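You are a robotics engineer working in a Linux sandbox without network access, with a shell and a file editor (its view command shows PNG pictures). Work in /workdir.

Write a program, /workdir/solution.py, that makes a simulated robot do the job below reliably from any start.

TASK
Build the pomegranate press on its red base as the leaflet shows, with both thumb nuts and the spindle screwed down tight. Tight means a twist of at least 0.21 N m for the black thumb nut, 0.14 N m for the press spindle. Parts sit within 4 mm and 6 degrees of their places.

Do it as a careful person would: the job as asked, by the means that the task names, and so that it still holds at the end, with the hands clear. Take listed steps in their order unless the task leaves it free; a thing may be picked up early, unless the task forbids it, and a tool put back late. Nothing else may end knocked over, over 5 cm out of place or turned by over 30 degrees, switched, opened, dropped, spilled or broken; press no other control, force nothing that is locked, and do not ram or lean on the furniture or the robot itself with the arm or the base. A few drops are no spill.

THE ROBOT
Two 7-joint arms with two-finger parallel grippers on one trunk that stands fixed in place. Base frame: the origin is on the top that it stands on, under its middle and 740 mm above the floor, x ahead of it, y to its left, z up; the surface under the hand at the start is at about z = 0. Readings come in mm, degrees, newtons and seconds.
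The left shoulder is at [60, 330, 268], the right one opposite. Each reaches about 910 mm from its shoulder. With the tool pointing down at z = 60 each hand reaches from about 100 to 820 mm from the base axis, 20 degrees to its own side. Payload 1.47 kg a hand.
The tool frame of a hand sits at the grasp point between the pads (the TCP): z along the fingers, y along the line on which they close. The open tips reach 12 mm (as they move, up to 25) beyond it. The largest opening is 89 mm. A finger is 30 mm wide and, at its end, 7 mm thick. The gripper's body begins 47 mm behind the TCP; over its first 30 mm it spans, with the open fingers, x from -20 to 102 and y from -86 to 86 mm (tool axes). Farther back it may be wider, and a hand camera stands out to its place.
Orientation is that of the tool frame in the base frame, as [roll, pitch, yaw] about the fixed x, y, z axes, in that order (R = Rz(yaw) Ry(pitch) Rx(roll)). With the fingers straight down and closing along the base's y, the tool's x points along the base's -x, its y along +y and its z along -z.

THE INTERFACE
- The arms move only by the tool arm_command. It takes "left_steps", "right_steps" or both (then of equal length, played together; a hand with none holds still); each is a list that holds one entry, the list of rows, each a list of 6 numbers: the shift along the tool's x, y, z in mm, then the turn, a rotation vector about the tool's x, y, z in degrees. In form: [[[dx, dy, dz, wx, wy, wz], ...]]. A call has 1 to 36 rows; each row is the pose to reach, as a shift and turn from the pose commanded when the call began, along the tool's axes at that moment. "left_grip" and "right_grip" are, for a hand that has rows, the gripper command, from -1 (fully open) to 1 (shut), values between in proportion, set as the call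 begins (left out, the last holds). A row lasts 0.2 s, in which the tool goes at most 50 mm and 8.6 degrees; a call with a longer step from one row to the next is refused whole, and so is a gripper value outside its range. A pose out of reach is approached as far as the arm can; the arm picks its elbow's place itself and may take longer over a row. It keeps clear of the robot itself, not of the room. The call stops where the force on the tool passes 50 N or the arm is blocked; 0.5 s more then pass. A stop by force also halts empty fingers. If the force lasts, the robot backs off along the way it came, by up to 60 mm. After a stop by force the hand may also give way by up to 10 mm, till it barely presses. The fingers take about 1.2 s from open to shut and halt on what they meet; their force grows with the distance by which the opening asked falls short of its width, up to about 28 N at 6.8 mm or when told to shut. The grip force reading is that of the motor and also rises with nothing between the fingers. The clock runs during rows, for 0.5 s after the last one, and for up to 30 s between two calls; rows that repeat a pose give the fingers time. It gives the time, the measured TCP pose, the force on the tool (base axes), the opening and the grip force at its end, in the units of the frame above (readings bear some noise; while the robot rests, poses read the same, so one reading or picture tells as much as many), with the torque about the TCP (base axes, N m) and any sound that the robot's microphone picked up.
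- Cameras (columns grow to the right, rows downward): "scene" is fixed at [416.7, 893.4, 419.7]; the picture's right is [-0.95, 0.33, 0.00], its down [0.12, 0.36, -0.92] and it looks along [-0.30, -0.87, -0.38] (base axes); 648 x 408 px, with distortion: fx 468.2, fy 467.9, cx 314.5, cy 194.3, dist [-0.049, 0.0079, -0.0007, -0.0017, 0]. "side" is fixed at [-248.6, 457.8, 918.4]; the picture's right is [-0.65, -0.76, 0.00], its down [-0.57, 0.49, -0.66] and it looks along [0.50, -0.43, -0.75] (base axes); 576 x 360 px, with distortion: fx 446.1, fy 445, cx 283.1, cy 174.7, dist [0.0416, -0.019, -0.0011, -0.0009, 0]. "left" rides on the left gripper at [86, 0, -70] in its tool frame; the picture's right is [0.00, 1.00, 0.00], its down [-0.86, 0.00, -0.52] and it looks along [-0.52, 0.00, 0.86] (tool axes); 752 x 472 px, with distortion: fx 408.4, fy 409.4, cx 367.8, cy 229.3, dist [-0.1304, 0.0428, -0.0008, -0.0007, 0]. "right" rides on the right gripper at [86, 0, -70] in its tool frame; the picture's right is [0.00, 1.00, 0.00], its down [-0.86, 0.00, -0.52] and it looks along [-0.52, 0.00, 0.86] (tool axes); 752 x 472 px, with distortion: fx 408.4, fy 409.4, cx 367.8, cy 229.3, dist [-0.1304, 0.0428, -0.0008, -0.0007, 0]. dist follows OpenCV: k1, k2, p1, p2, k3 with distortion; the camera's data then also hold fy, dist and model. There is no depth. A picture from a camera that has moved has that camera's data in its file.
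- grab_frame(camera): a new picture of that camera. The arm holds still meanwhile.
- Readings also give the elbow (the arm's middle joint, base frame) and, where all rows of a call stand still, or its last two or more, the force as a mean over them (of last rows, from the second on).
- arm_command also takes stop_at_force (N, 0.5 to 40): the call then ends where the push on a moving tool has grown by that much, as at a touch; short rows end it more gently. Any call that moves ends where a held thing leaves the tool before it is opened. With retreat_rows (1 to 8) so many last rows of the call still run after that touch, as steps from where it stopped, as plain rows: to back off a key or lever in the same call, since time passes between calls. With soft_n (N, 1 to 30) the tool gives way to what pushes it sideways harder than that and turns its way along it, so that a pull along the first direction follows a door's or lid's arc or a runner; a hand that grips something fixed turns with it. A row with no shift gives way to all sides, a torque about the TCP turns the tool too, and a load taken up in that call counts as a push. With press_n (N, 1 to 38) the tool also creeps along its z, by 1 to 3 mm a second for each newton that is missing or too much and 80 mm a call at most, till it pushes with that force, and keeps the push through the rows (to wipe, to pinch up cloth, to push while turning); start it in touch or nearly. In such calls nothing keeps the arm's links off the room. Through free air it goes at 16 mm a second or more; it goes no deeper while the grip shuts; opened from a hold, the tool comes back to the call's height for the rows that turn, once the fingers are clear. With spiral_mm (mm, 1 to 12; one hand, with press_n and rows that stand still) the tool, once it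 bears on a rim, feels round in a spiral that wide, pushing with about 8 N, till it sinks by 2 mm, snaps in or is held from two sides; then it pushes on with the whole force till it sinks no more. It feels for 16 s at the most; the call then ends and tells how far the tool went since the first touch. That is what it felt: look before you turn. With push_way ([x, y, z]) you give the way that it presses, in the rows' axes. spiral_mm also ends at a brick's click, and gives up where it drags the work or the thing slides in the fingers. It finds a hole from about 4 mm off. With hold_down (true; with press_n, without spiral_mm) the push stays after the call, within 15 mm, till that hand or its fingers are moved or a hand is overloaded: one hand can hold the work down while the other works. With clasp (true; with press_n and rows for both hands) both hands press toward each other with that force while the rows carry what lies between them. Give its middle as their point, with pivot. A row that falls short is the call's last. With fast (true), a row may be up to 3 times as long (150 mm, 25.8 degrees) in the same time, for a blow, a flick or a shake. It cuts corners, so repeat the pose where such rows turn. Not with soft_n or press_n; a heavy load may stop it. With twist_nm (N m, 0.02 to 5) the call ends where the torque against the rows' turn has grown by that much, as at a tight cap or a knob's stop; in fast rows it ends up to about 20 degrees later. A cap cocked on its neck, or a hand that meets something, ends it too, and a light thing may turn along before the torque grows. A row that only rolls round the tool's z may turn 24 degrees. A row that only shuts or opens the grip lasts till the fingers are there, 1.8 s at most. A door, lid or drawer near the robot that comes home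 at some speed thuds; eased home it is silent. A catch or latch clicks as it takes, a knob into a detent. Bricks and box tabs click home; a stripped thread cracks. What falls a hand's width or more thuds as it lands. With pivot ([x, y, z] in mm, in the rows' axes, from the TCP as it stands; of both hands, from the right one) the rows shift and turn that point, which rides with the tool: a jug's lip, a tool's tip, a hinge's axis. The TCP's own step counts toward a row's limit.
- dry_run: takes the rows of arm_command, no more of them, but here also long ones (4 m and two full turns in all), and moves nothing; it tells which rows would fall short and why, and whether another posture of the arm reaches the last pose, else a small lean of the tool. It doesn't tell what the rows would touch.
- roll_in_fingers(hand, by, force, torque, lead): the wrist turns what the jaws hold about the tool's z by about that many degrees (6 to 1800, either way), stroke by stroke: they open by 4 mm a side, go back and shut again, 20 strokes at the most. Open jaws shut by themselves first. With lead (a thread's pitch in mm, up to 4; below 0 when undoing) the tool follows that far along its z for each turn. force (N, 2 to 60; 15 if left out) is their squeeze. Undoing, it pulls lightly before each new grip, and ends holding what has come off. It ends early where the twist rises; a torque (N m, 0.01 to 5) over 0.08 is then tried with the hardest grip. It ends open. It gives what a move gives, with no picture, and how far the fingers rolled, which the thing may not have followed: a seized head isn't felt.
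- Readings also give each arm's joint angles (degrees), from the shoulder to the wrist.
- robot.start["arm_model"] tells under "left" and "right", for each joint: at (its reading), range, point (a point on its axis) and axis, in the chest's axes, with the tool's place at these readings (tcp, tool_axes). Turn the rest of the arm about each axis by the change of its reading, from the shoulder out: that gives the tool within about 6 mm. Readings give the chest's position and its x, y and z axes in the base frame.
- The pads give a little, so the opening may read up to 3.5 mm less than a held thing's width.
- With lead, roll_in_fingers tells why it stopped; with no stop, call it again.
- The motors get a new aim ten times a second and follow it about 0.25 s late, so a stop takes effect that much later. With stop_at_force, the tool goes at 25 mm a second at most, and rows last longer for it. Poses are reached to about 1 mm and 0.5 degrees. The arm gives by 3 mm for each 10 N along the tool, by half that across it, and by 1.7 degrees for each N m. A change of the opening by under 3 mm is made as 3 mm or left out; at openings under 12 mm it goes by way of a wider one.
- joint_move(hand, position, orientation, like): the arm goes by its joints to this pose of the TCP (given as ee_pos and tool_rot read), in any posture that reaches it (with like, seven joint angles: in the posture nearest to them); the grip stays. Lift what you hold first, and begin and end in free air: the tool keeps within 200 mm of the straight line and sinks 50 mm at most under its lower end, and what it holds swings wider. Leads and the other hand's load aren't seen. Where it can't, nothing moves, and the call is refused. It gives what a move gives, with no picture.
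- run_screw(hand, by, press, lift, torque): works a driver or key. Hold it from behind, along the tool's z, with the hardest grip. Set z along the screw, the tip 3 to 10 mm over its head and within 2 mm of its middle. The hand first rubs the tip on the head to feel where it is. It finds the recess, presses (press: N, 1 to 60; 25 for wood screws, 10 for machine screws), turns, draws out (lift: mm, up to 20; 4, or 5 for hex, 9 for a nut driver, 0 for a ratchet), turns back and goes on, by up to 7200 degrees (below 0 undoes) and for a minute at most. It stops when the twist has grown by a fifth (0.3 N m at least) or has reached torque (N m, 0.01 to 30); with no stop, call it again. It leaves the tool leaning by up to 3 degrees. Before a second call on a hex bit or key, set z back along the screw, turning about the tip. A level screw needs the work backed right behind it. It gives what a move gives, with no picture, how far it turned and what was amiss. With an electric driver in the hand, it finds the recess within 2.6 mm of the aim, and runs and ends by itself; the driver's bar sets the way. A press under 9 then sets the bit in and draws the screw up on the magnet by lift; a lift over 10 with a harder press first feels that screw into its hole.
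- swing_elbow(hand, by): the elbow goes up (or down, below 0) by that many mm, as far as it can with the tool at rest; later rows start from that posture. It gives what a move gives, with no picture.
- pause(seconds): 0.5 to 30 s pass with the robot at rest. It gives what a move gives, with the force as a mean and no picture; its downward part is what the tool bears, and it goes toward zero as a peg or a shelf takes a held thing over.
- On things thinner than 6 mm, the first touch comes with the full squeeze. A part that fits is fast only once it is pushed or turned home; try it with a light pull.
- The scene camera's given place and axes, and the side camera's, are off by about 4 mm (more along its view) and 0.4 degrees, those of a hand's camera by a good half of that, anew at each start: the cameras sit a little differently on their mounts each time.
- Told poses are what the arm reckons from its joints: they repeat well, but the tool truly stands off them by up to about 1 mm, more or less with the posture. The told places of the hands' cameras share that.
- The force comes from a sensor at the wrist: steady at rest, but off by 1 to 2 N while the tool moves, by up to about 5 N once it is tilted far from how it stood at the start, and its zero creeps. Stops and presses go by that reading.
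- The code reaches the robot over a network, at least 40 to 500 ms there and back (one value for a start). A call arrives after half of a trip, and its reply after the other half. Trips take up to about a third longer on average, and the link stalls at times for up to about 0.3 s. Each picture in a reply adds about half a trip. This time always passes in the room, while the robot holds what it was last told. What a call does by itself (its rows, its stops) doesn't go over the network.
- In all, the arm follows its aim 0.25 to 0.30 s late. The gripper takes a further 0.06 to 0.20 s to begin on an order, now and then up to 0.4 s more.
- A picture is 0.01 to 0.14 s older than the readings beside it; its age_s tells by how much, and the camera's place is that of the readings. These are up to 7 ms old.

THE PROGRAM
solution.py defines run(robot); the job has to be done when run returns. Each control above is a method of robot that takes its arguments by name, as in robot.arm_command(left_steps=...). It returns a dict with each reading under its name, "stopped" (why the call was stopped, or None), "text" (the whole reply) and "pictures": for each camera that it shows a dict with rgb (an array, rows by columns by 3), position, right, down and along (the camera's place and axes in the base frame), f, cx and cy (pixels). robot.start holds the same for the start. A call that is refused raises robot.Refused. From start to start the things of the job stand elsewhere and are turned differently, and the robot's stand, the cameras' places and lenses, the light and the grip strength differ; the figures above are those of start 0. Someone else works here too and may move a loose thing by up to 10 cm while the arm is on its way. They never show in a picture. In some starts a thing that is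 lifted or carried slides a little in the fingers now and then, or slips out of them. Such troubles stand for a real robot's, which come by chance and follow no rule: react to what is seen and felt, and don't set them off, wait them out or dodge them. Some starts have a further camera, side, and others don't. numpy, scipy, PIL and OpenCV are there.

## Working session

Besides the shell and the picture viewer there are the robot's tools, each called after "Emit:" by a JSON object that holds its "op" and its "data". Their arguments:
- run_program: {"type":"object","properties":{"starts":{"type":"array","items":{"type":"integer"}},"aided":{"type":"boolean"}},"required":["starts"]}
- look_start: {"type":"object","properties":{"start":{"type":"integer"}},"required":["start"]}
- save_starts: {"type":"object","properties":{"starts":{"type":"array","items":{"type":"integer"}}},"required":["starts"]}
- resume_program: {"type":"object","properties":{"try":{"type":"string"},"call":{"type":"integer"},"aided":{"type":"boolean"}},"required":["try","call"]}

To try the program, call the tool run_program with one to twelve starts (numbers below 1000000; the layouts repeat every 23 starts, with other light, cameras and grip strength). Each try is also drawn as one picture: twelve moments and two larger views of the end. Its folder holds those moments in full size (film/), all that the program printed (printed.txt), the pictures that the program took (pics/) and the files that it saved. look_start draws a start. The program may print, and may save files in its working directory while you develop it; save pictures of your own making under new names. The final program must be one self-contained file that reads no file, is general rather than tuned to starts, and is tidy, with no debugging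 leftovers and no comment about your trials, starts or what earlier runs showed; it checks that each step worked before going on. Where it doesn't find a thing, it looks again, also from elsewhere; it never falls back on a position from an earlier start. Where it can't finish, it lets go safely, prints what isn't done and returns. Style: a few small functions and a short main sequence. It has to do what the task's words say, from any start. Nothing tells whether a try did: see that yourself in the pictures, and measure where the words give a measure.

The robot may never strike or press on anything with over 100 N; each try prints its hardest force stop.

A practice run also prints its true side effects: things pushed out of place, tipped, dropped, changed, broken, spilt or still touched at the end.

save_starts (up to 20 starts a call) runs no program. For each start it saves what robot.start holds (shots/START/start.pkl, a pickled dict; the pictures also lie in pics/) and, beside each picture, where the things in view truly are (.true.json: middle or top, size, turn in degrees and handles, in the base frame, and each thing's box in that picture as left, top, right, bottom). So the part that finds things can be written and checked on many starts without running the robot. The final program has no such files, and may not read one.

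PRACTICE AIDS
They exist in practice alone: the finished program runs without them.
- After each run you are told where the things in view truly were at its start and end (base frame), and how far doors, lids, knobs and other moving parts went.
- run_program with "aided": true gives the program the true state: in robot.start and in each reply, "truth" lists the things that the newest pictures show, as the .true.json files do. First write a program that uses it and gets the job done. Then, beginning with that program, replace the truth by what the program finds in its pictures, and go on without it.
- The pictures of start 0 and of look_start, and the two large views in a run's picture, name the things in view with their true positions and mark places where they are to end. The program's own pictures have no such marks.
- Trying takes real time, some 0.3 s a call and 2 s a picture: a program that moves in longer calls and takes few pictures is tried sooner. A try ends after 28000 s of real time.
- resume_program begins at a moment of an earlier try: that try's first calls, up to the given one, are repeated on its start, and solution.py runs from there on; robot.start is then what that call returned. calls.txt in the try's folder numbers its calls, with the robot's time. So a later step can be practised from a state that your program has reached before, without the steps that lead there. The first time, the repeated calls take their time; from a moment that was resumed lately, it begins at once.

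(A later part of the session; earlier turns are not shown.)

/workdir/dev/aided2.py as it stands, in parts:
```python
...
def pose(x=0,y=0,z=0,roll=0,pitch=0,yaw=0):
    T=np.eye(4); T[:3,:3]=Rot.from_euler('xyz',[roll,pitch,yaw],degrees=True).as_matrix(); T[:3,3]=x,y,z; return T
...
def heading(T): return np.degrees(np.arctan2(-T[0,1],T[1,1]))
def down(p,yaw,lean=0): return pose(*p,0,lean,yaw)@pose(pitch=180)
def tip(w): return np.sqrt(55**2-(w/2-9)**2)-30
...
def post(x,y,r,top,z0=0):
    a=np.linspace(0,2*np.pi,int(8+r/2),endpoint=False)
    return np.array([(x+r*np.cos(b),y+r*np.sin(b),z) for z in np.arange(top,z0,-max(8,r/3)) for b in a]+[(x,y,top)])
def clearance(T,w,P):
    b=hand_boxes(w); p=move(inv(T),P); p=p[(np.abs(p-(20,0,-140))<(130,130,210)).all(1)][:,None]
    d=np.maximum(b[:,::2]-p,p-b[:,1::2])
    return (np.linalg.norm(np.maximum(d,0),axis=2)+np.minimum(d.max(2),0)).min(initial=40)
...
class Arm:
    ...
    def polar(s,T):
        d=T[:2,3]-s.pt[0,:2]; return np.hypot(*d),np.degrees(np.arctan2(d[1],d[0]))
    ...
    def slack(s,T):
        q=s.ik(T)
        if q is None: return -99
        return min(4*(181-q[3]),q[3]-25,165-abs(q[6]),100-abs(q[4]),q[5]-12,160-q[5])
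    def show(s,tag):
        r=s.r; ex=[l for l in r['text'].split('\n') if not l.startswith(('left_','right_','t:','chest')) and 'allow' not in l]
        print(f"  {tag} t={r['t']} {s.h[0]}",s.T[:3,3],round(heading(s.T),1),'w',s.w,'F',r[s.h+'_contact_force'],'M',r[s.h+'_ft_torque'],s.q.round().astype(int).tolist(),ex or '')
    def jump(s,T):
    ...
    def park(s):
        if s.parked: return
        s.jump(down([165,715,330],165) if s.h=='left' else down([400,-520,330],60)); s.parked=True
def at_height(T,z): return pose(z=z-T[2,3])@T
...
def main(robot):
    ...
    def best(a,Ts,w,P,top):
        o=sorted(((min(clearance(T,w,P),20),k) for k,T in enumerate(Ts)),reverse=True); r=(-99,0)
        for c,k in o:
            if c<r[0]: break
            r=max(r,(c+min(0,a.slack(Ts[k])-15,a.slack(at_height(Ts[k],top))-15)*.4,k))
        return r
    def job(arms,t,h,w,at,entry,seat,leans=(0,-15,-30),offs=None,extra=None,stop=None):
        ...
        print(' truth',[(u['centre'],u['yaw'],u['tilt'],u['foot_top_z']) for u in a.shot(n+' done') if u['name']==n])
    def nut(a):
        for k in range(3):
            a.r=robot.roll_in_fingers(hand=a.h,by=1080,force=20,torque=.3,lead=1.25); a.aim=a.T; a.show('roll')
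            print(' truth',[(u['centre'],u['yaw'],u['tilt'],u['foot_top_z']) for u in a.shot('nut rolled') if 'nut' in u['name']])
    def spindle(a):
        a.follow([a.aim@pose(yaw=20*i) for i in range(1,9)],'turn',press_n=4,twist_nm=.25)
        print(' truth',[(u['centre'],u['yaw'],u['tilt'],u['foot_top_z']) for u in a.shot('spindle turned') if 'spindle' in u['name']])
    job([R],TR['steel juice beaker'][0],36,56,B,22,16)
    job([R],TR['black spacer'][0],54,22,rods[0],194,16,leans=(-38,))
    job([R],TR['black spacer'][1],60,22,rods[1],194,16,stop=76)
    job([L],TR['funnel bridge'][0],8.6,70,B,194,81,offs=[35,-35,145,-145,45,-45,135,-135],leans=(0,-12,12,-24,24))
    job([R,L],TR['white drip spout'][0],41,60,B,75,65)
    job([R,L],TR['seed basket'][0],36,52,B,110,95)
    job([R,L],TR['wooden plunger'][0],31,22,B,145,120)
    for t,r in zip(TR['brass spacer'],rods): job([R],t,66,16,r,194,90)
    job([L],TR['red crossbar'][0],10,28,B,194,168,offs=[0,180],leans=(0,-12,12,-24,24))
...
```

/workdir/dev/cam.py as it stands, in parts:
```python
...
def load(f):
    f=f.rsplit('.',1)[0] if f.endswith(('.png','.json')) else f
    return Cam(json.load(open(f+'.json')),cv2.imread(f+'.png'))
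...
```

```bash
cd /workdir && cut -c1-230 runs/009_start0/printed.txt | head -150
```

```text
== steel juice beaker
 plan right -30 20.0 9.2
  jump t=5.7 l [164.8 715.  329.6] 164.9 w 88.8 F [0.3, -0.6, 0.3] M [0.07, 0.03, 0.0] [-74, -16, 0, 116, 0, 79, -90] 
  jump t=9.2 r [ 129.7 -234.2  274.8] -97.9 w 88.8 F [0.2, 0.0, -0.7] M [-0.04, 0.04, -0.02] [67, -48, 2, 147, -6, 110, -15] 
  grip t=10.5 r [ 129.7 -234.1  274.9] -97.8 w 80.0 F [0.4, 0.1, -0.6] M [-0.05, 0.06, -0.03] [67, -48, 2, 147, -6, 110, -15] 
  move t=12.2 r [ 129.7 -234.6  116.8] -97.9 w 80.0 F [0.6, 0.0, -1.0] M [-0.07, 0.08, -0.04] [67, -39, 1, 169, -7, 79, -12] 
  move t=13.7 r [ 130.  -234.6   71.5] -97.9 w 80.0 F [0.6, -0.2, -1.0] M [-0.04, 0.09, -0.05] [66, -30, 2, 172, -7, 67, -10] 
  move t=15.5 r [ 129.7 -234.5   45.6] -97.9 w 80.0 F [0.5, -0.2, -1.0] M [-0.04, 0.08, -0.04] [65, -23, 2, 174, -8, 58, -9] 
  grip t=17.9 r [ 129.6 -234.7   46. ] -97.9 w 55.2 F [0.8, 0.1, -0.7] M [-0.08, 0.1, -0.05] [65, -23, 2, 174, -8, 59, -9] 
  move t=19.8 r [ 129.8 -234.5   81.2] -97.9 w 55.2 F [0.6, -0.1, -1.8] M [-0.06, 0.09, -0.06] [66, -32, 2, 172, -7, 70, -11] 
  move t=21.5 r [ 129.  -234.5  254.1] -97.9 w 55.2 F [0.6, -0.2, -1.6] M [-0.03, 0.09, -0.05] [67, -48, 2, 151, -6, 107, -15] 
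  swing t=24.8 r [242.1  93.8 255.3] -179.0 w 55.2 F [1.3, 0.1, -0.9] M [-0.01, 0.19, 0.0] [54, 10, 1, 101, 24, 88, 49] 
  move t=26.6 r [241.6  93.7  83. ] -179.0 w 55.2 F [1.6, 0.0, -0.4] M [0.01, 0.18, -0.02] [56, 23, 0, 113, 27, 65, 39] 
  move t=28.7 r [242.3  93.2  65.7] -179.0 w 55.2 F [1.4, -0.4, 0.2] M [0.01, 0.23, -0.01] [56, 24, 0, 114, 27, 63, 38] ["stopped in row 1 (right hand): the force on the tool changed by as much as was asked; the commanded pose now
  move t=29.9 r [242.4  93.2  65.7] -179.0 w 55.2 F [1.4, -0.4, 0.6] M [0.0, 0.2, -0.01] [56, 24, 0, 114, 27, 63, 38] ["stopped in row 1 (right hand): the force on the tool changed by as much as was asked; the commanded pose now l
 bottom at 19.6
  grip t=31.6 r [241.9  92.4  65.7] -179.0 w 66.4 F [1.2, 0.0, -0.3] M [0.0, 0.18, -0.01] [56, 24, 0, 114, 27, 63, 38] 
  move t=32.7 r [241.6  92.9  95.6] -179.1 w 66.4 F [1.4, -0.2, -0.3] M [0.02, 0.22, -0.02] [56, 21, 0, 113, 26, 66, 40] 
  move t=34.6 r [242.1  92.5 289.9] -179.1 w 66.4 F [0.6, 0.1, -0.6] M [-0.01, 0.14, 0.0] [54, 10, 1, 96, 23, 93, 50] 
  grip t=36.0 r [242.1  92.8 289.9] -179.0 w 88.8 F [1.3, -0.1, -0.3] M [0.02, 0.2, -0.01] [54, 10, 1, 96, 24, 93, 50] 
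 truth [([236.0, 94.0, 46.0], 101.0, 0, [20.0, 72.0])]
== black spacer
 plan right -38 20.0 12.0
  jump t=39.5 r [ 401.  -212.4  289.3] -77.1 w 88.8 F [0.4, 0.0, -1.2] M [-0.1, 0.03, -0.05] [40, -13, 0, 124, -33, 88, -55] 
  grip t=41.1 r [ 400.8 -212.1  289.1] -77.1 w 46.4 F [0.4, -0.3, -0.9] M [-0.04, 0.02, -0.03] [40, -13, 0, 124, -33, 88, -55] 
  move t=42.9 r [ 400.7 -211.8  142.1] -77.2 w 46.4 F [-0.1, -0.3, -1.0] M [-0.05, -0.04, 0.01] [38, -1, 0, 137, -37, 68, -43] 
  move t=44.3 r [ 401.2 -211.9   99.7] -77.2 w 46.4 F [0.1, -0.2, -0.9] M [-0.05, -0.01, 0.0] [38, 4, 0, 138, -39, 62, -39] 
  move t=46.1 r [ 401.1 -212.    74.9] -77.2 w 46.4 F [0.2, -0.2, -0.8] M [-0.04, 0.01, -0.01] [38, 8, 0, 139, -41, 58, -36] 
  grip t=48.1 r [ 401. -212.   75.] -77.1 w 20.4 F [0.6, -0.2, -0.9] M [-0.11, 0.07, -0.06] [38, 8, 0, 139, -41, 58, -36] 
  move t=50.0 r [ 401.1 -211.6  110.1] -77.0 w 20.4 F [0.3, -0.5, -1.3] M [-0.02, 0.01, -0.03] [38, 3, 0, 138, -39, 64, -40] 
  move t=51.7 r [ 400.3 -211.7  269.7] -77.0 w 20.4 F [0.2, -0.2, -1.2] M [-0.05, 0.0, -0.02] [38, -12, 2, 126, -33, 86, -54] 
  swing t=56.8 r [240.8 164.  268.6] 131.1 w 20.4 F [0.9, -0.1, 0.4] M [-0.05, 0.07, 0.05] [52, 2, 5, 116, 44, 59, 83] 
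  move t=57.8 r [240.7 164.3 275. ] 131.1 w 20.4 F [0.8, 0.0, 0.4] M [-0.06, 0.06, 0.05] [52, 1, 5, 116, 43, 60, 84] 
  move t=59.9 r [240.7 164.2 260.2] 131.0 w 20.4 F [1.4, -0.1, 1.6] M [-0.1, 0.03, 0.07] [52, 2, 5, 117, 44, 58, 83] ["stopped in row 1 (right hand): the force on the tool changed by as much as was asked; the commanded pose now li
  spiral t=70.8 r [241.8 162.8 179.6] 131.2 w 20.4 F [0.6, 0.2, 0.4] M [-0.08, 0.02, 0.04] [51, 9, 6, 122, 50, 50, 73] ['the right tool went since the first touch: [0.6, -1.2, -72.7]']
  move t=73.3 r [241.7 163.   91.8] 131.2 w 20.4 F [0.9, 0.0, 0.3] M [-0.07, 0.05, 0.05] [51, 19, 9, 123, 58, 41, 62] 
  move t=74.7 r [241.9 163.   85.7] 131.2 w 20.4 F [0.6, -0.4, 1.1] M [-0.06, 0.06, 0.04] [51, 20, 9, 123, 58, 41, 61] ["stopped in row 1 (right hand): the force on the tool changed by as much as was asked; the commanded pose now 
 bottom at 19.9
  grip t=76.3 r [241.9 163.   85.6] 131.2 w 31.6 F [0.8, 0.1, 0.4] M [-0.05, 0.08, 0.06] [51, 20, 9, 123, 58, 41, 61] 
  move t=77.7 r [241.5 163.1 115.8] 131.2 w 31.6 F [0.7, 0.1, 0.5] M [-0.05, 0.06, 0.06] [51, 16, 8, 123, 55, 43, 65] 
  move t=79.4 r [241.3 162.1 290.4] 131.2 w 31.6 F [0.5, 0.1, 0.7] M [-0.07, 0.02, 0.04] [49, 1, 7, 114, 43, 62, 85] 
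  grip t=81.2 r [241.5 162.3 290.3] 131.2 w 88.8 F [0.8, 0.3, 0.4] M [-0.08, 0.08, 0.07] [49, 1, 7, 114, 43, 62, 85] 
 truth [([234.0, 171.0, 53.0], 20.0, 0, [20.0, 86.0]), ([396.0, -274.0, 42.0], 173.0, 0, [9.0, 75.0])]
== black spacer
 plan right -30 20.0 8.5
  jump t=86.2 r [ 393.3 -267.4  295.1] -66.8 w 88.8 F [-0.1, 0.0, -0.6] M [-0.04, -0.03, 0.0] [30, -28, 0, 136, -30, 78, -75] 
  grip t=88.3 r [ 393.3 -267.1  294.8] -66.9 w 45.6 F [0.2, -0.3, -0.7] M [0.01, 0.0, -0.01] [30, -28, 0, 136, -30, 78, -75] 
  move t=90.0 r [ 392.8 -266.5  142.6] -67.0 w 45.6 F [-0.1, -0.2, -0.9] M [-0.02, -0.05, 0.01] [27, -16, 0, 151, -38, 54, -60] 
  move t=91.6 r [ 393.3 -267.1  106.6] -67.0 w 45.6 F [0.2, -0.4, -0.7] M [0.01, 0.0, 0.0] [26, -10, 0, 153, -42, 48, -55] 
  move t=93.5 r [ 392.9 -267.1   82. ] -66.9 w 45.6 F [0.4, -0.6, -0.8] M [0.03, 0.02, -0.01] [25, -6, 0, 153, -46, 44, -51] 
  grip t=95.6 r [ 392.6 -266.8   81.8] -66.8 w 21.2 F [0.2, -0.4, -0.6] M [0.01, 0.01, 0.0] [25, -6, 0, 153, -46, 44, -51] 
  move t=97.5 r [ 392.4 -267.3  116.9] -66.8 w 21.2 F [0.3, -0.5, -1.0] M [0.03, 0.01, -0.01] [26, -12, 0, 153, -41, 50, -57] 
  move t=99.2 r [ 392.3 -267.   275.1] -66.8 w 21.2 F [0.3, -0.4, -0.9] M [0.01, 0.02, -0.01] [29, -27, 1, 139, -30, 75, -74] 
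  swing t=102.5 r [230.1  17.3 275.6] -19.1 w 21.2 F [-0.7, -0.4, -0.3] M [0.06, -0.1, 0.05] [51, -18, 26, 129, -23, 71, -76] 
  move t=103.4 r [230.3  17.3 282. ] -19.2 w 21.2 F [-1.0, -0.2, -0.3] M [0.03, -0.14, 0.04] [51, -18, 26, 128, -23, 72, -77] 
  move t=105.4 r [230.1  17.6 258.4] -19.2 w 21.2 F [-1.1, -0.3, -0.2] M [0.04, -0.14, 0.04] [51, -17, 26, 131, -24, 69, -75] 
  move t=108.2 r [230.2  17.6 159. ] -19.1 w 21.2 F [-1.0, -0.2, -0.4] M [0.02, -0.14, 0.03] [49, -8, 28, 140, -32, 56, -63] 
  move t=109.3 r [230.4  17.5 149. ] -19.1 w 21.2 F [-0.9, -0.4, -0.3] M [0.01, -0.11, 0.03] [49, -7, 29, 140, -33, 54, -62] 
 bottom at 76.0
  grip t=111.0 r [230.4  17.5 148.8] -19.1 w 32.0 F [-0.8, -0.3, 0.1] M [0.04, -0.1, 0.04] [49, -7, 29, 140, -33, 54, -62] 
  move t=112.3 r [230.6  17.1 179.5] -19.1 w 32.0 F [-0.9, -0.4, 0.4] M [0.07, -0.09, 0.05] [50, -11, 28, 139, -29, 58, -66] 
  move t=113.8 r [229.5  17.3 289.5] -18.9 w 32.0 F [-0.8, -0.3, -0.1] M [0.03, -0.13, 0.04] [51, -19, 26, 128, -23, 73, -78] 
  grip t=115.6 r [229.6  17.5 289.8] -19.0 w 88.8 F [-0.7, -0.2, -0.1] M [0.02, -0.11, 0.03] [51, -18, 26, 128, -23, 73, -78] 
 truth [([234.0, 171.0, 53.0], 20.0, 0, [20.0, 86.0]), ([237.0, 15.0, 53.0], -129.0, 0, [20.0, 86.0])]
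== funnel bridge
 plan left 0 7.1 15.0
  jump t=121.2 r [ 400.3 -520.   330.2] 60.0 w 88.8 F [0.3, -0.3, 0.1] M [0.04, 0.05, 0.0] [-27, -17, -2, 118, -1, 79, 92] 
  jump t=124.8 l [242.2 377.6 274.9] -114.0 w 88.8 F [0.0, -0.6, 0.2] M [0.08, 0.0, 0.01] [-15, -61, 0, 153, 0, 88, 51] 
  grip t=125.8 l [242.3 377.8 274.9] -114.1 w 88.8 F [-0.2, -0.3, 0.0] M [0.04, -0.03, 0.01] [-15, -61, 0, 153, 0, 88, 51] 
  move t=128.2 l [242.1 378.2  86.1] -114.1 w 88.8 F [-0.1, -0.4, 0.2] M [0.06, -0.01, 0.01] [-30, -56, 24, 181, 24, 55, 36] 
  move t=129.4 l [242.4 378.   86.4] -114.1 w 88.8 F [-0.3, -0.3, 0.1] M [0.04, -0.04, 0.01] [-30, -56, 23, 181, 24, 55, 36] ["left hand out of reach, approached as far as the arm can: row 1 (row 1: the arm would meet the robot's 
  move t=130.3 l [242.3 378.   86.3] -114.1 w 88.8 F [-0.2, -0.3, 0.3] M [0.05, -0.02, 0.0] [-30, -56, 23, 181, 24, 55, 36] ["left hand out of reach, approached as far as the arm can: row 1 (row 1: the arm would meet the robot's b
  grip t=132.8 l [242.3 378.   86.2] -114.1 w 0.0 F [-0.3, -0.1, 0.1] M [0.02, -0.04, 0.0] [-30, -56, 23, 181, 24, 55, 36] 
  move t=134.7 l [241.6 378.3 122. ] -114.0 w 0.0 F [0.1, -0.4, -0.1] M [0.07, 0.02, 0.01] [-31, -62, 20, 177, 20, 65, 36] 
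  move t=136.7 l [241.8 378.  311.7] -114.0 w 0.0 F [0.0, -0.5, -0.2] M [0.07, -0.01, 0.01] [-37, -61, 12, 146, 10, 95, 36] 
  swing t=140.6 l [235.3  92.5 311.3] 136.1 w 0.0 F [-0.1, -0.2, 0.0] M [0.03, 0.0, 0.01] [8, -45, 32, 134, 22, 87, -14] 
  move t=141.5 l [236.5  93.3 282.6] 136.0 w 0.0 F [-0.2, -0.4, 0.1] M [0.05, -0.02, 0.01] [7, -46, 34, 139, 23, 82, -15] 
  move t=143.4 l [235.7  92.8 259.6] 136.0 w 0.0 F [-0.2, -0.2, 0.4] M [0.02, -0.02, 0.0] [8, -46, 35, 142, 24, 79, -15] 
  move t=146.2 l [235.5  93.  164.6] 136.0 w 0.0 F [0.1, -0.7, 0.6] M [0.08, 0.01, 0.0] [8, -41, 43, 154, 30, 62, -16] 
  move t=147.7 l [235.6  93.4 146.2] 136.1 w 0.0 F [-0.2, -0.2, 0.6] M [0.02, -0.03, 0.01] [8, -39, 45, 156, 32, 58, -16] 
 bottom at 129.1
  grip t=150.1 l [235.7  93.4 146.4] 136.1 w 80.0 F [-0.4, -0.2, 0.5] M [0.04, -0.05, 0.0] [8, -39, 45, 156, 32, 58, -16] 
  move t=151.3 l [235.6  93.2 176.7] 136.1 w 80.0 F [0.0, -0.2, 0.1] M [0.03, 0.0, 0.0] [9, -42, 41, 153, 29, 64, -16] 
  move t=153.1 l [236.2  93.5 346.8] 136.1 w 80.0 F [0.4, -0.1, 0.0] M [0.02, 0.06, 0.01] [7, -44, 30, 128, 20, 92, -14] 
  grip t=154.4 l [236.1  93.3 346.7] 136.1 w 88.8 F [0.1, -0.3, 0.1] M [0.05, 0.02, 0.0] [7, -44, 30, 128, 20, 92, -14] 
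 truth [([242.0, 378.0, 18.0], 21.0, 0, [13.0, 23.0])]
== white drip spout
 plan right 0 20.0 20.0
  jump t=159.6 l [164.7 715.4 329.6] 165.2 w 88.8 F [-0.1, -0.1, -0.3] M [0.02, -0.01, 0.01] [-74, -16, 0, 116, 0, 79, -90] 
  jump t=161.6 r [ 301.  -228.9  280.5] 143.3 w 88.8 F [0.2, -0.9, 0.2] M [0.14, 0.03, 0.0] [21, -44, 1, 145, 1, 79, 58] 
  grip t=162.8 r [ 301.2 -229.1  280.5] 143.2 w 84.0 F [0.4, -0.5, 0.2] M [0.07, 0.07, 0.0] [21, -44, 1, 145, 1, 79, 58] 
  move t=164.5 r [ 300.8 -229.6  121.6] 143.2 w 84.0 F [-0.2, -0.6, -0.2] M [0.09, -0.01, 0.0] [20, -34, 3, 166, 2, 48, 58] 
  move t=165.8 r [ 301.  -229.3   89.3] 143.2 w 84.0 F [0.0, -0.7, 0.3] M [0.1, 0.01, 0.0] [20, -28, 3, 169, 2, 40, 58] 
  move t=167.5 r [ 301.1 -229.    64. ] 143.2 w 84.0 F [0.3, -0.4, 0.2] M [0.06, 0.05, 0.0] [20, -22, 4, 170, 2, 32, 58] 
  grip t=170.0 r [ 301.  -229.1   63.9] 143.2 w 59.6 F [0.2, -0.2, 0.6] M [0.01, 0.02, 0.0] [20, -22, 4, 170, 2, 32, 58] 
  move t=171.9 r [ 300.7 -228.9   99.7] 143.2 w 59.6 F [0.0, -0.8, 0.0] M [0.13, 0.01, -0.01] [21, -30, 2, 168, 1, 42, 59] 
  move t=173.6 r [ 300.2 -229.4  260.1] 143.2 w 59.6 F [0.3, -0.5, 0.2] M [0.08, 0.05, -0.01] [20, -44, 2, 148, 1, 76, 58] 
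  swing t=177.3 r [235.3  93.2 260.5] 121.2 w 59.6 F [-0.1, -0.8, -0.2] M [0.12, -0.01, 0.0] [27, -4, 39, 115, 3, 68, 124] 
  move t=178.9 r [235.1  93.2 142. ] 121.2 w 59.6 F [0.1, -0.6, 0.1] M [0.08, 0.03, 0.0] [28, 5, 40, 127, -5, 49, 130] 
  move t=180.9 r [235.6  92.5 118.3] 121.1 w 59.6 F [0.0, -0.5, -0.1] M [0.07, 0.0, 0.0] [29, 8, 39, 129, -7, 45, 132] 
  move t=182.1 r [235.7  92.3 108.6] 121.2 w 59.6 F [0.2, -0.7, 0.0] M [0.11, 0.04, 0.0] [30, 10, 38, 129, -9, 44, 133] 
 bottom at 56.8
  grip t=183.5 r [235.7  92.6 108.8] 121.2 w 69.6 F [0.1, -0.6, 0.4] M [0.09, 0.03, -0.01] [30, 10, 38, 129, -9, 44, 133] 
  move t=184.9 r [235.1  93.  139.2] 121.1 w 69.6 F [0.2, -0.8, 0.1] M [0.11, 0.03, -0.01] [29, 6, 39, 127, -5, 48, 130] 
  move t=186.6 r [235.8  92.3 289.5] 121.1 w 69.6 F [-0.2, -0.5, 0.3] M [0.07, -0.02, -0.01] [28, -5, 38, 111, 3, 73, 124] 
  grip t=188.0 r [236.4  93.3 289.9] 121.2 w 88.4 F [0.0, -0.6, 0.3] M [0.09, 0.01, -0.01] [28, -5, 38, 111, 3, 73, 124] 
 truth [([235.0, 93.0, 68.0], 152.0, 0, [46.0, 90.0])]
== seed basket
 plan right 0 15.7 20.0
  jump t=193.0 r [125.2  38.1 274.6] -128.0 w 88.4 F [0.2, -0.6, 0.3] M [0.09, 0.04, -0.01] [77, -20, 3, 130, 1, 70, 27] 
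  grip t=194.3 r [125.2  38.2 274.6] -128.1 w 75.6 F [0.2, -0.4, 0.3] M [0.06, 0.04, -0.01] [77, -20, 3, 130, 1, 71, 27] 
  move t=196.0 r [124.7  38.  117.1] -128.1 w 75.6 F [0.2, -0.7, 0.1] M [0.1, 0.04, 0.0] [75, -8, 5, 146, 1, 42, 27] 
  move t=197.5 r [124.9  38.1  72.9] -128.1 w 75.6 F [0.3, -0.3, 0.1] M [0.04, 0.05, 0.0] [74, -2, 6, 148, 0, 33, 28] 
  move t=199.3 r [124.6  38.1  48.4] -128.1 w 75.6 F [0.1, -0.3, 0.3] M [0.04, 0.02, 0.0] [74, 2, 6, 149, 0, 28, 28] 
  grip t=201.7 r [124.5  38.1  48.6] -128.1 w 52.0 F [0.1, -0.2, 0.6] M [0.03, 0.03, 0.0] [74, 2, 6, 149, 0, 28, 28] 
  move t=203.5 r [125.   38.5  83.5] -128.1 w 52.0 F [0.2, -0.2, -0.9] M [0.03, 0.02, -0.01] [74, -3, 6, 148, 1, 35, 27] 
  move t=205.3 r [124.7  37.4 254.6] -128.1 w 52.0 F [0.9, 0.6, -0.5] M [-0.08, 0.14, -0.01] [76, -20, 4, 132, 2, 67, 27] 
  swing t=208.1 r [236.6  93.4 255.1] -59.2 w 52.0 F [0.0, -0.4, -0.7] M [0.05, -0.01, 0.0] [75, -3, -7, 116, -1, 67, -53] 
  move t=209.5 r [236.3  93.2 173.6] -59.3 w 52.0 F [0.3, -0.5, -0.3] M [0.08, 0.04, 0.0] [74, 1, -6, 125, 0, 54, -53] 
  move t=211.5 r [236.1  92.8 150.3] -59.3 w 52.0 F [0.2, -0.4, -0.9] M [0.06, 0.03, -0.01] [73, 3, -6, 127, 0, 50, -53] 
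  move t=212.8 r [236.1  92.5 135.1] -59.3 w 52.0 F [0.2, -0.4, -1.0] M [0.06, 0.04, 0.0] [73, 5, -6, 128, 0, 48, -54] 
 bottom at 86.8
  grip t=214.3 r [236.1  92.6 135.4] -58.8 w 62.4 F [0.2, -0.2, 0.0] M [0.03, 0.04, -0.01] [73, 5, -6, 128, 0, 48, -54] 
  move t=215.5 r [236.1  92.8 165.4] -58.8 w 62.4 F [0.4, -0.8, 0.1] M [0.11, 0.05, -0.01] [73, 2, -5, 126, 0, 52, -54] 
  move t=217.0 r [235.8  92.5 290.1] -58.8 w 62.4 F [0.0, -0.4, 0.1] M [0.05, 0.0, -0.01] [71, -4, -4, 111, 0, 73, -53] 
  grip t=218.5 r [236.   92.7 290.1] -58.8 w 88.8 F [0.4, -0.3, -0.1] M [0.05, 0.07, -0.01] [72, -4, -4, 111, 0, 73, -53] 
 truth [([236.0, 93.0, 101.0], -97.0, 0, [76.0, 126.0])]
== wooden plunger
 plan right 0 20.0 20.0
Traceback (most recent call last):
  File "solution.py", line 95, in run
    try: main(robot)
         ~~~~^^^^^^^
  File "solution.py", line 153, in main
    job([R,L],TR['wooden plunger'][0],31,22,B,145,120)
    ~~~^^^^^^^^^^^^^^^^^^^^^^^^^^^^^^^^^^^^^^^^^^^^^^^
  File "solution.py", line 126, in job
    a.jump(at_height(T,top+20)); a.grip(wo); a.line(pose(z=t['size'][2]-h+55)@T); a.shot(n+' hover')
    ~~~~~~^^^^^^^^^^^^^^^^^^^^^
  File "solution.py", line 61, in jump
    s.r=s.robot.joint_move(hand=s.h,position=T[:3,3].tolist(),orientation=Rot.from_matrix(T[:3,:3]).as_euler('xyz',degrees=True).tolist(),like=q.tolist()); s.aim=T; s.show('jump')
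        ~~~~~~~~~~~~~~~~~~^^^^^^^^^^^^^^^^^^^^^^^^^^^^^^^^^^^^^^^^^^^^^^^^^^^^^^^^^^^^^^^^^^^^^^^^^^^^^^^^^^^^^^^^^^^^^^^^^^^^^^^^^^^^^^^^^^^^^^^^^^^^^^^^
```

View /workdir/runs/009_start0/film.png

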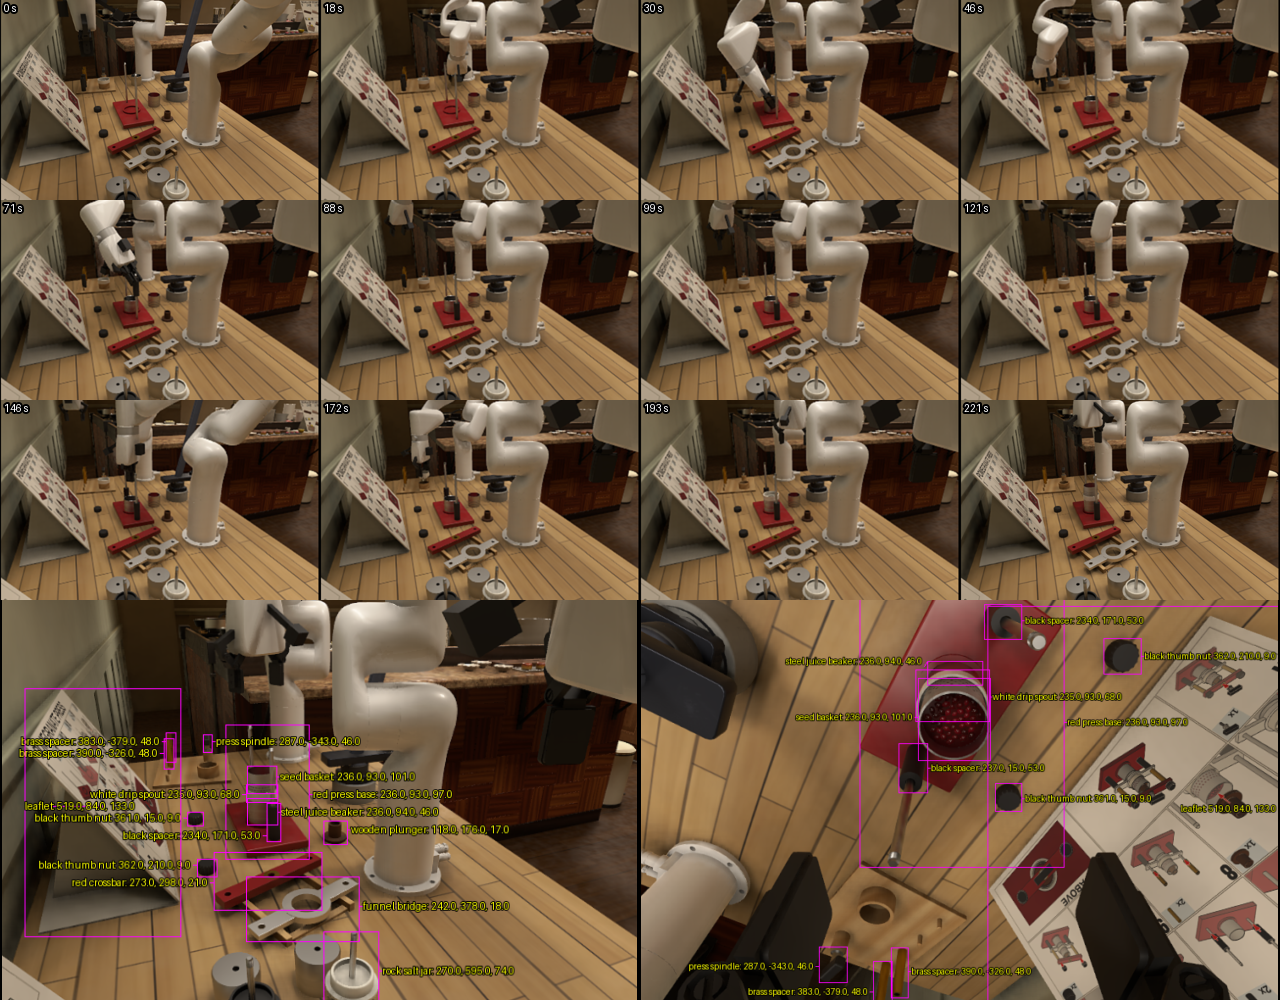

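```bash
cd /workdir && cat > dev/plan_off.py <<'E'
import sys,pickle,glob,json,time; sys.path.insert(0,'/workdir/dev')
from aided2 import *
def truth(s):
    T={}
    for f in glob.glob(f'/workdir/shots/{s}/pics/*.true.json'):
        for t in json.load(open(f))['things']: T.setdefault(t['name'],{})[tuple(t['centre'])]=t
    return {n:list(v.values()) for n,v in T.items()}
def one(s,only=None):
    class Rb: start=pickle.load(open(f'/workdir/shots/{s}/start.pkl','rb'))
    L,R=Arm(Rb,'left'),Arm(Rb,'right'); TR=truth(s)
    b=TR['red press base'][0]; B=pose(*b['centre'][:2],0,yaw=b['yaw']); rods=[B@pose(x) for x in (-78,78)]
    lf=TR['leaflet'][0]['centre']
    fixed=[post(0,0,58,80),post(35,0,42,115),post(0,0,30,500),post(60,330,60,330),post(60,-330,60,330)]+[post(*r[:2,3],4,194) for r in rods]
    fixed+=[np.array([(lf[0]-96+h*.72,y,h+5) for h in range(0,270,15) for y in np.arange(lf[1]-210,lf[1]+220,20)])]
    loose=[t for n in TR for t in TR[n] if n not in('red press base','leaflet','bar rest','funnel bridge','red crossbar') and 'board' not in n]
    def cloud(): return np.vstack(fixed+[post(*t['centre'][:2],t['size'][0]/2,t['foot_top_z'][1]) for t in loose])
    def best(a,Ts,w,P,top):
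        o=sorted(((min(clearance(T,w,P),20),k) for k,T in enumerate(Ts)),reverse=True); r=(-99,0)
        for c,k in o:
            if c<r[0]: break
            sl=min(a.slack(Ts[k]),a.slack(at_height(Ts[k],top)))
            if sl>0: r=max(r,(c+min(0,sl-15)*.4,k))
        return r
    out=[]
    def job(arms,t,h,w,at,seat,leans=(0,-15,-30),offs=None):
        n=t['name']
        if t in loose: loose.remove(t)
        if only and not any(o in n for o in only): return
        S=pose(*t['centre'][:2],t['foot_top_z'][0],yaw=t['yaw']); wo=min(89,w+24); P=cloud(); top=max(215+h+25-tip(w),255)
        E=at@pose(z=seat); o=[]
        for a in arms:
            if (R if a is L else L).polar(S)[0]<250: continue
            for lean in leans:
                Gs=[down((0,0,h),y,lean)@pose(z=10-tip(w)) for y in (offs or range(0,360,10))]
                for G in ([[g] for g in Gs] if offs else [Gs]):
                    c1,k=best(a,[S@g for g in G],wo,P,top); g=G[k]
                    if c1<-50: continue
                    Ts=[E@pose(yaw=y)@g for y in ((0,180) if offs and 'spindle' not in n else range(0,360,10))]
                    c2,k=best(a,Ts,w+10,P,top); o.append((min(c1,c2)-abs(lean)*.1,a,lean,g,Ts[k],c1,c2))
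        if not o: out.append(n+' NONE'); return
        _,a,lean,G,Tend,c1,c2=max(o,key=lambda e:e[0]); out.append(f"{n.split()[-1][:5]}:{a.h[0]}{lean}{'/%d'%round(heading(G)) if offs else ''}({c1:.0f},{c2:.0f})")
    g=lambda n:TR.get(n,[])
    for t in g('steel juice beaker'): job([R,L],t,36,56,B,20)
    for t,r in zip(g('black spacer'),rods): job([R],t,54,22,r,20,leans=(-38,))
    for t in g('funnel bridge'): job([L],t,8.6,70,B,86,offs=[k+s*a for k in(0,180) for s in(1,-1) for a in (15,20,25,30,35)],leans=(0,-6,6,-12,12,-18,18))
    for t in g('white drip spout'): job([R,L],t,41,60,B,65)
    for t in g('seed basket'): job([R,L],t,36,52,B,95)
    for t in g('wooden plunger'): job([R,L],t,31,22,B,120)
    for t,r in zip(g('brass spacer'),rods): job([R],t,66,16,r,94)
    for t in g('red crossbar'): job([L],t,10,28,B,172,offs=[0,180],leans=(0,-6,6,-12,12,-18,18))
    for t,r in zip(g('black thumb nut'),rods): job([L,R],t,13,30,r,186,leans=(0,))
    for t in g('press spindle'): job([R],t,62,13,B,150,offs=[0,180],leans=(0,))
    print(s,' '.join(out),flush=True)
if __name__=='__main__':
    for s in range(int(sys.argv[1]),23,2): one(s,sys.argv[2:])
E
(OMP_NUM_THREADS=1 python3 dev/plan_off.py 0 > tmp/p0.txt &  OMP_NUM_THREADS=1 python3 dev/plan_off.py 1 > tmp/p1.txt; wait); sort -n tmp/p0.txt tmp/p1.txt
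```

```text
0 beake:r-30(20,9) space:r-38(20,12) space:r-38(20,12) bridg:l-6/155(16,16) spout:r0(20,20) baske:r0(16,20) plung:l-15(20,20) space:r0(20,9) space:r0(20,9) cross:l-6/180(20,20) nut:l0(18,16) nut:l0(20,16) spind:r0/0(20,20)
1 beake:r-30(20,9) space:r-38(20,12) space:r-38(20,12) bridg:l0/-35(18,20) spout:r0(20,20) baske:r0(20,20) plung:r-15(20,20) space:r0(20,9) space:r0(20,9) cross:l-6/180(20,20) nut:l0(19,16) nut:l0(20,16) spind:r0/0(20,20)
2 beake:r-30(20,9) space:r-38(20,12) space:r-38(20,12) bridg:l-6/155(20,16) spout:r0(20,20) baske:l-15(20,17) plung:l-15(20,20) space:r0(20,9) space:r0(20,9) cross:l-6/180(20,20) nut:l0(18,16) nut:l0(19,16) spind:r0/0(16,20)
4 beake:r0(17,20) space:r-38(20,12) space:r-38(20,12) bridg:l-6/155(17,16) spout:r0(20,20) baske:r-15(20,17) plung:l-15(20,20) space:r0(20,9) space:r0(20,9) cross:l-12/180(20,20) nut:l0(18,16) nut:l0(20,16) spind:r0/0(20,20)
6 beake:r-30(20,9) space:r-38(20,12) space:r-38(20,12) bridg:l-12/160(18,10) spout:r0(20,20) baske:r0(20,20) plung:l0(20,20) space:r0(20,9) space:r0(20,9) cross:l-12/180(20,20) nut:r0(20,16) nut:l0(20,16) spind:r0/180(15,20)
8 beake:r-30(20,9) space:r-38(20,12) space:r-38(20,12) bridg:l0/145(18,20) spout:r0(20,20) baske:l-15(20,17) plung:l-15(20,20) space:r0(20,9) space:r0(20,9) cross:l-6/180(20,20) nut:l0(18,16) nut:l0(19,16) spind:r0/0(20,20)
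10 beake:r0(20,20) space:r-38(20,12) space:r-38(20,12) bridg:l0/-145(19,20) spout:r0(20,20) baske:r0(20,20) plung:l-15(20,20) space:r0(20,9) space:r0(20,9) cross:l-6/180(20,20) nut:l0(16,16) nut:l0(20,16) spind:r0/0(20,20)Traceback (most recent call last):
  File "/workdir/dev/plan_off.py", line 55, in <module>
    for s in range(int(sys.argv[1]),23,2): one(s,sys.argv[2:])
                                           ~~~^^^^^^^^^^^^^^^^
  File "/workdir/dev/plan_off.py", line 12, in one
    lf=TR['leaflet'][0]['centre']
       ~~^^^^^^^^^^^
KeyError: 'leaflet'
Traceback (most recent call last):
  File "/workdir/dev/plan_off.py", line 55, in <module>
    for s in range(int(sys.argv[1]),23,2): one(s,sys.argv[2:])
                                           ~~~^^^^^^^^^^^^^^^^
  File "/workdir/dev/plan_off.py", line 12, in one
    lf=TR['leaflet'][0]['centre']
       ~~^^^^^^^^^^^
KeyError: 'leaflet'
```

```bash
cd /workdir && sed -i "s/lf=TR\['leaflet'\]\[0\]\['centre'\]/lf=TR['leaflet'][0]['centre'] if 'leaflet' in TR else [b['centre'][0]+260,b['centre'][1]]/" dev/plan_off.py && (OMP_NUM_THREADS=1 python3 dev/plan_off.py 12 > tmp/p0.txt &  OMP_NUM_THREADS=1 python3 dev/plan_off.py 3 > tmp/p1.txt; wait); sort -n tmp/p0.txt tmp/p1.txt; python3 - <<'E'
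import sys; sys.path.insert(0,'dev')
from plan_off import *
for s in range(23):
    T=truth(s); b=T['red press base'][0]
    print(s,b['centre'][:2],b['yaw'],[(t['centre'][:2],t['yaw']) for t in T.get('leaflet',[])],[t['centre'][:2] for t in T.get('black thumb nut',[])],[n for n in T if n not in('red press base','steel juice beaker','black spacer','brass spacer','funnel bridge','white drip spout','seed basket','wooden plunger','red crossbar','black thumb nut','press spindle','leaflet','bar rest')])
E
```

```text
3 beake:r0(15,20) space:r-38(20,12) space:r-38(20,12) bridg:l-6/-155(20,16) spout:r0(20,20) baske:r0(20,20) plung:l-15(20,20) space:r0(20,9) space:r0(20,9) cross:l-12/180(20,20) nut:l0(19,16) nut:r0(20,16) spind:r0/0(20,20)
5 beake:r-30(20,9) space:r-38(20,12) space:r-38(20,12) bridg:l-6/-155(16,16) spout:r0(20,20) baske:r0(19,20) plung:l-15(20,20) space:r0(20,9) space:r0(20,9) cross:l-12/180(20,20) nut:l0(17,16) nut:l0(18,16) spind:r0/0(20,20)
7 beake:r-30(20,10) space:r-38(20,12) space:r-38(20,12) bridg:l-6/-155(19,16) spout:r0(20,20) baske:r-15(20,17) plung:l-15(20,20) space:r0(20,9) space:r0(20,9) cross:l-18/180(20,20) nut:r0(20,16) nut:l0(20,16) spind:r0/0(19,20)
9 beake:r-30(20,9) space:r-38(20,12) space:r-38(20,12) bridg:l-12/-160(20,10) spout:r0(20,20) baske:l-15(19,17) plung:l-15(18,20) space:r0(20,9) space:r0(20,9) cross:l-12/180(20,20) nut:r0(20,16) nut:l0(18,16) spind:r0/0(18,20)
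11 beake:r-30(19,9) space:r-38(20,12) space:r-38(20,12) bridg:l0/150(18,20) spout:r0(20,20) baske:r0(20,20) plung:l-15(20,20) space:r0(20,9) space:r0(20,9) cross:l-6/180(20,20) nut:l0(16,16) nut:l0(17,16) spind:r0/0(20,20)
12 beake:r-30(20,9) space:r-38(20,12) space:r-38(20,12) bridg:l0/145(19,20) spout:r0(20,20) baske:l0(16,20) plung:l-15(19,20) space:r0(20,9) space:r0(20,9) cross:l-12/180(20,20) nut:l0(18,16) nut:l0(20,16) spind:r0/0(20,20)
13 beake:r-30(20,9) space:r-38(20,12) space:r-38(20,12) bridg:l0/-30(18,20) spout:r0(20,20) baske:r-15(19,17) plung:l-30(20,19) space:r0(20,9) space:r0(20,9) cross:l-6/180(20,20) nut:l0(18,16) nut:l0(18,16) spind:r0/0(16,20)
14 beake:r-30(17,9) space:r-38(20,12) space:r-38(20,12) bridg:l0/-145(18,20) spout:r0(20,20) baske:r0(16,20) plung:l-15(20,20) space:r0(20,9) space:r0(20,9) cross:l-6/180(20,20) nut:l0(19,16) nut:l0(19,16) spind:r0/0(16,20)
15 beake:r0(20,20) space:r-38(20,12) space:r-38(20,12) bridg:l0/145(18,20) spout:r0(20,20) baske:l-15(20,17) plung:l-15(19,20) space:r0(20,9) space:r0(20,9) cross:l-6/180(20,20) nut:l0(19,16) nut:l0(20,16) spind:r0/0(19,20)
16 beake:r-30(20,9) space:r-38(20,12) space:r-38(20,12) bridg:l0/-30(18,20) spout:r0(20,20) baske:r0(20,20) plung:l-30(20,19) space:r0(20,9) space:r0(20,9) cross:l0/180(20,20) nut:l0(19,16) nut:r0(20,16) spind:r0/0(16,20)
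17 beake:l0(20,20) space:r-38(20,12) space:r-38(20,12) bridg:l-6/-155(17,16) spout:r0(20,20) baske:r-15(20,17) plung:l-15(20,20) space:r0(20,9) space:r0(20,9) cross:l-12/180(20,20) nut:l0(18,16) nut:l0(20,16) spind:r0/0(20,20)
18 beake:r-30(20,9) space:r-38(20,12) space:r-38(20,12) bridg:l-6/-155(20,16) spout:r0(18,20) baske:r0(18,20) plung:l-15(20,20) space:r0(20,9) space:r0(20,9) cross:l-6/180(4,20) nut:r0(17,16) nut:l0(19,16) spind:r0/0(18,20)
19 beake:r0(20,20) space:r-38(20,12) space:r-38(20,12) bridg:l0/35(18,20) spout:r0(20,20) baske:r0(18,20) plung:l-15(20,20) space:r0(20,9) space:r0(20,9) cross:l-6/180(20,20) nut:r0(19,16) nut:l0(19,16) spind:r0/0(20,20)
20 beake:r-30(20,9) space:r-38(18,12) space:r-38(20,12) bridg:l0/-145(13,20) spout:r0(20,20) baske:r-15(20,17) plung:l-15(19,20) space:r0(20,9) space:r0(20,9) cross:l-6/180(20,20) nut:l0(18,16) nut:l0(19,16) spind:r0/0(20,20)
21 beake:r-30(20,9) space:r-38(20,12) space:r-38(20,12) bridg:l0/-145(18,20) spout:r0(20,20) baske:r0(17,20) plung:l-30(20,19) space:r0(20,9) space:r0(20,9) cross:l-6/180(20,20) nut:l0(18,16) nut:l0(20,16) spind:r0/0(20,20)
22 beake:r-30(20,9) space:r-38(20,12) space:r-38(20,12) bridg:l0/-150(18,20) spout:r0(20,20) baske:r0(20,20) plung:r-15(20,20) space:r0(20,9) space:r0(20,9) cross:l-6/180(20,20) nut:l0(20,16) nut:l0(18,16) spind:r0/0(15,20)
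0 [236.0, 93.0] -89.0 [([519.0, 84.0], -87.0)] [[362.0, 210.0], [361.0, 15.0]] []
1 [255.0, 122.0] -90.0 [([523.0, 99.0], -91.0)] [[377.0, 151.0], [376.0, 37.0]] []
2 [245.0, 104.0] -84.0 [([512.0, 80.0], -93.0)] [[355.0, 148.0], [359.0, 96.0]] []
3 [308.0, 170.0] -101.0 [] [[415.0, 220.0], [415.0, 150.0]] ['steel mill crown']
4 [242.0, 111.0] -86.0 [([529.0, 89.0], -90.0)] [[369.0, 215.0], [374.0, 65.0]] ['steel mill crown']
5 [244.0, 113.0] -95.0 [([517.0, 147.0], -92.0)] [[380.0, 235.0], [344.0, 176.0]] ['steel mill crown']
6 [256.0, 89.0] -94.0 [([518.0, 135.0], -90.0)] [[360.0, 225.0], [380.0, 71.0]] ['press parts board']
7 [256.0, 90.0] -101.0 [([518.0, 153.0], -93.0)] [[375.0, 212.0], [376.0, 77.0]] ['steel mill crown']
8 [240.0, 94.0] -97.0 [([524.0, 50.0], -90.0)] [[354.0, 199.0], [344.0, 128.0]] []
9 [241.0, 117.0] -88.0 [([513.0, 95.0], -90.0)] [[357.0, 225.0], [358.0, 172.0]] []
10 [375.0, 130.0] -90.0 [([614.0, 88.0], -90.0)] [[475.0, 206.0], [481.0, 105.0]] []
11 [267.0, 111.0] -89.0 [([524.0, 66.0], -89.0)] [[378.0, 221.0], [381.0, 55.0]] []
12 [297.0, 148.0] -96.0 [] [[374.0, 310.0], [408.0, 119.0]] ['steel mill crown']
13 [253.0, 86.0] -91.0 [([532.0, 45.0], -90.0)] [[362.0, 201.0], [399.0, 149.0]] ['steel mill crown']
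14 [243.0, 141.0] -91.0 [([530.0, 28.0], -89.0)] [[374.0, 163.0], [359.0, 106.0]] ['steel mill crown']
15 [254.0, 115.0] -81.0 [([526.0, 8.0], -89.0)] [[384.0, 190.0], [379.0, 67.0]] []
16 [251.0, 97.0] -84.0 [([524.0, 13.0], -88.0)] [[377.0, 159.0], [351.0, 68.0]] ['steel mill crown']
17 [248.0, 135.0] -100.0 [([521.0, 48.0], -87.0)] [[370.0, 191.0], [364.0, 42.0]] []
18 [270.0, 128.0] -93.0 [([518.0, 105.0], -88.0)] [[369.0, 209.0], [367.0, 158.0]] ['steel mill crown']
19 [241.0, 108.0] -95.0 [([510.0, 42.0], -91.0)] [[369.0, 194.0], [344.0, 63.0]] []
20 [232.0, 113.0] -91.0 [([516.0, 49.0], -93.0)] [[340.0, 195.0], [348.0, 128.0]] ['steel mill crown']
21 [241.0, 138.0] -93.0 [([520.0, 99.0], -90.0)] [[347.0, 183.0], [356.0, 43.0]] ['steel mill crown']
22 [234.0, 139.0] -87.0 [([509.0, 58.0], -91.0)] [[335.0, 42.0], [379.0, 130.0]] ['steel mill crown']
```

```bash
cd /workdir && python3 - <<'E'
s=open('dev/aided2.py').read()
s=s.replace("""            r=max(r,(c+min(0,a.slack(Ts[k])-15,a.slack(at_height(Ts[k],top))-15)*.4,k))
""","""            sl=min(a.slack(Ts[k]),a.slack(at_height(Ts[k],top)))
            if sl>0: r=max(r,(c+min(0,sl-15)*.4,k))
""")
s=s.replace("""        for a in arms:
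""","""        for a in arms:
            if (R if a is L else L).polar(S)[0]<270: continue
""")
s=s.replace("g=G[k]\n","g=G[k]\n                    if c1<-50: continue\n")
s=s.replace("lf=TR['leaflet'][0]['centre']","lf=TR['leaflet'][0]['centre'] if 'leaflet' in TR else [b['centre'][0]+260,b['centre'][1]]")
i=s.index("    job([R],TR['steel juice beaker']")
s=s[:i]+"""    BL=(0,-6,-12,-18)
    job([R,L],TR['steel juice beaker'][0],36,56,B,30,20)
    for t,r in zip(TR['black spacer'],rods): job([R],t,54,22,r,194,20,leans=(-38,))
    job([L],TR['funnel bridge'][0],8.6,70,B,194,86,offs=[k+s*a for k in(0,180) for s in(1,-1) for a in (20,25,30,35)],leans=BL)
    job([R,L],TR['white drip spout'][0],41,60,B,90,62)
    job([R,L],TR['seed basket'][0],36,52,B,112,94)
    job([R,L],TR['wooden plunger'][0],31,22,B,146,120)
    for t,r in zip(TR['brass spacer'],rods): job([R],t,66,16,r,194,94)
    job([L],TR['red crossbar'][0],10,28,B,194,172,offs=[0,180],leans=BL)
    for t,r in zip(TR['black thumb nut'],rods): job([L,R],t,13,30,r,194,186,extra=nut,leans=(0,))
    job([R],TR['press spindle'][0],62,13,B,186,150,offs=[0,180],extra=spindle,leans=(0,)); R.park()
"""
s=s.replace("ex or '')","str(ex)[:(70 if 'asked' in str(ex) else 400)] if ex else '')")
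open('dev/aided2.py','w').write(s)
E
cp dev/aided2.py solution.py
```

```text
(no output)
```

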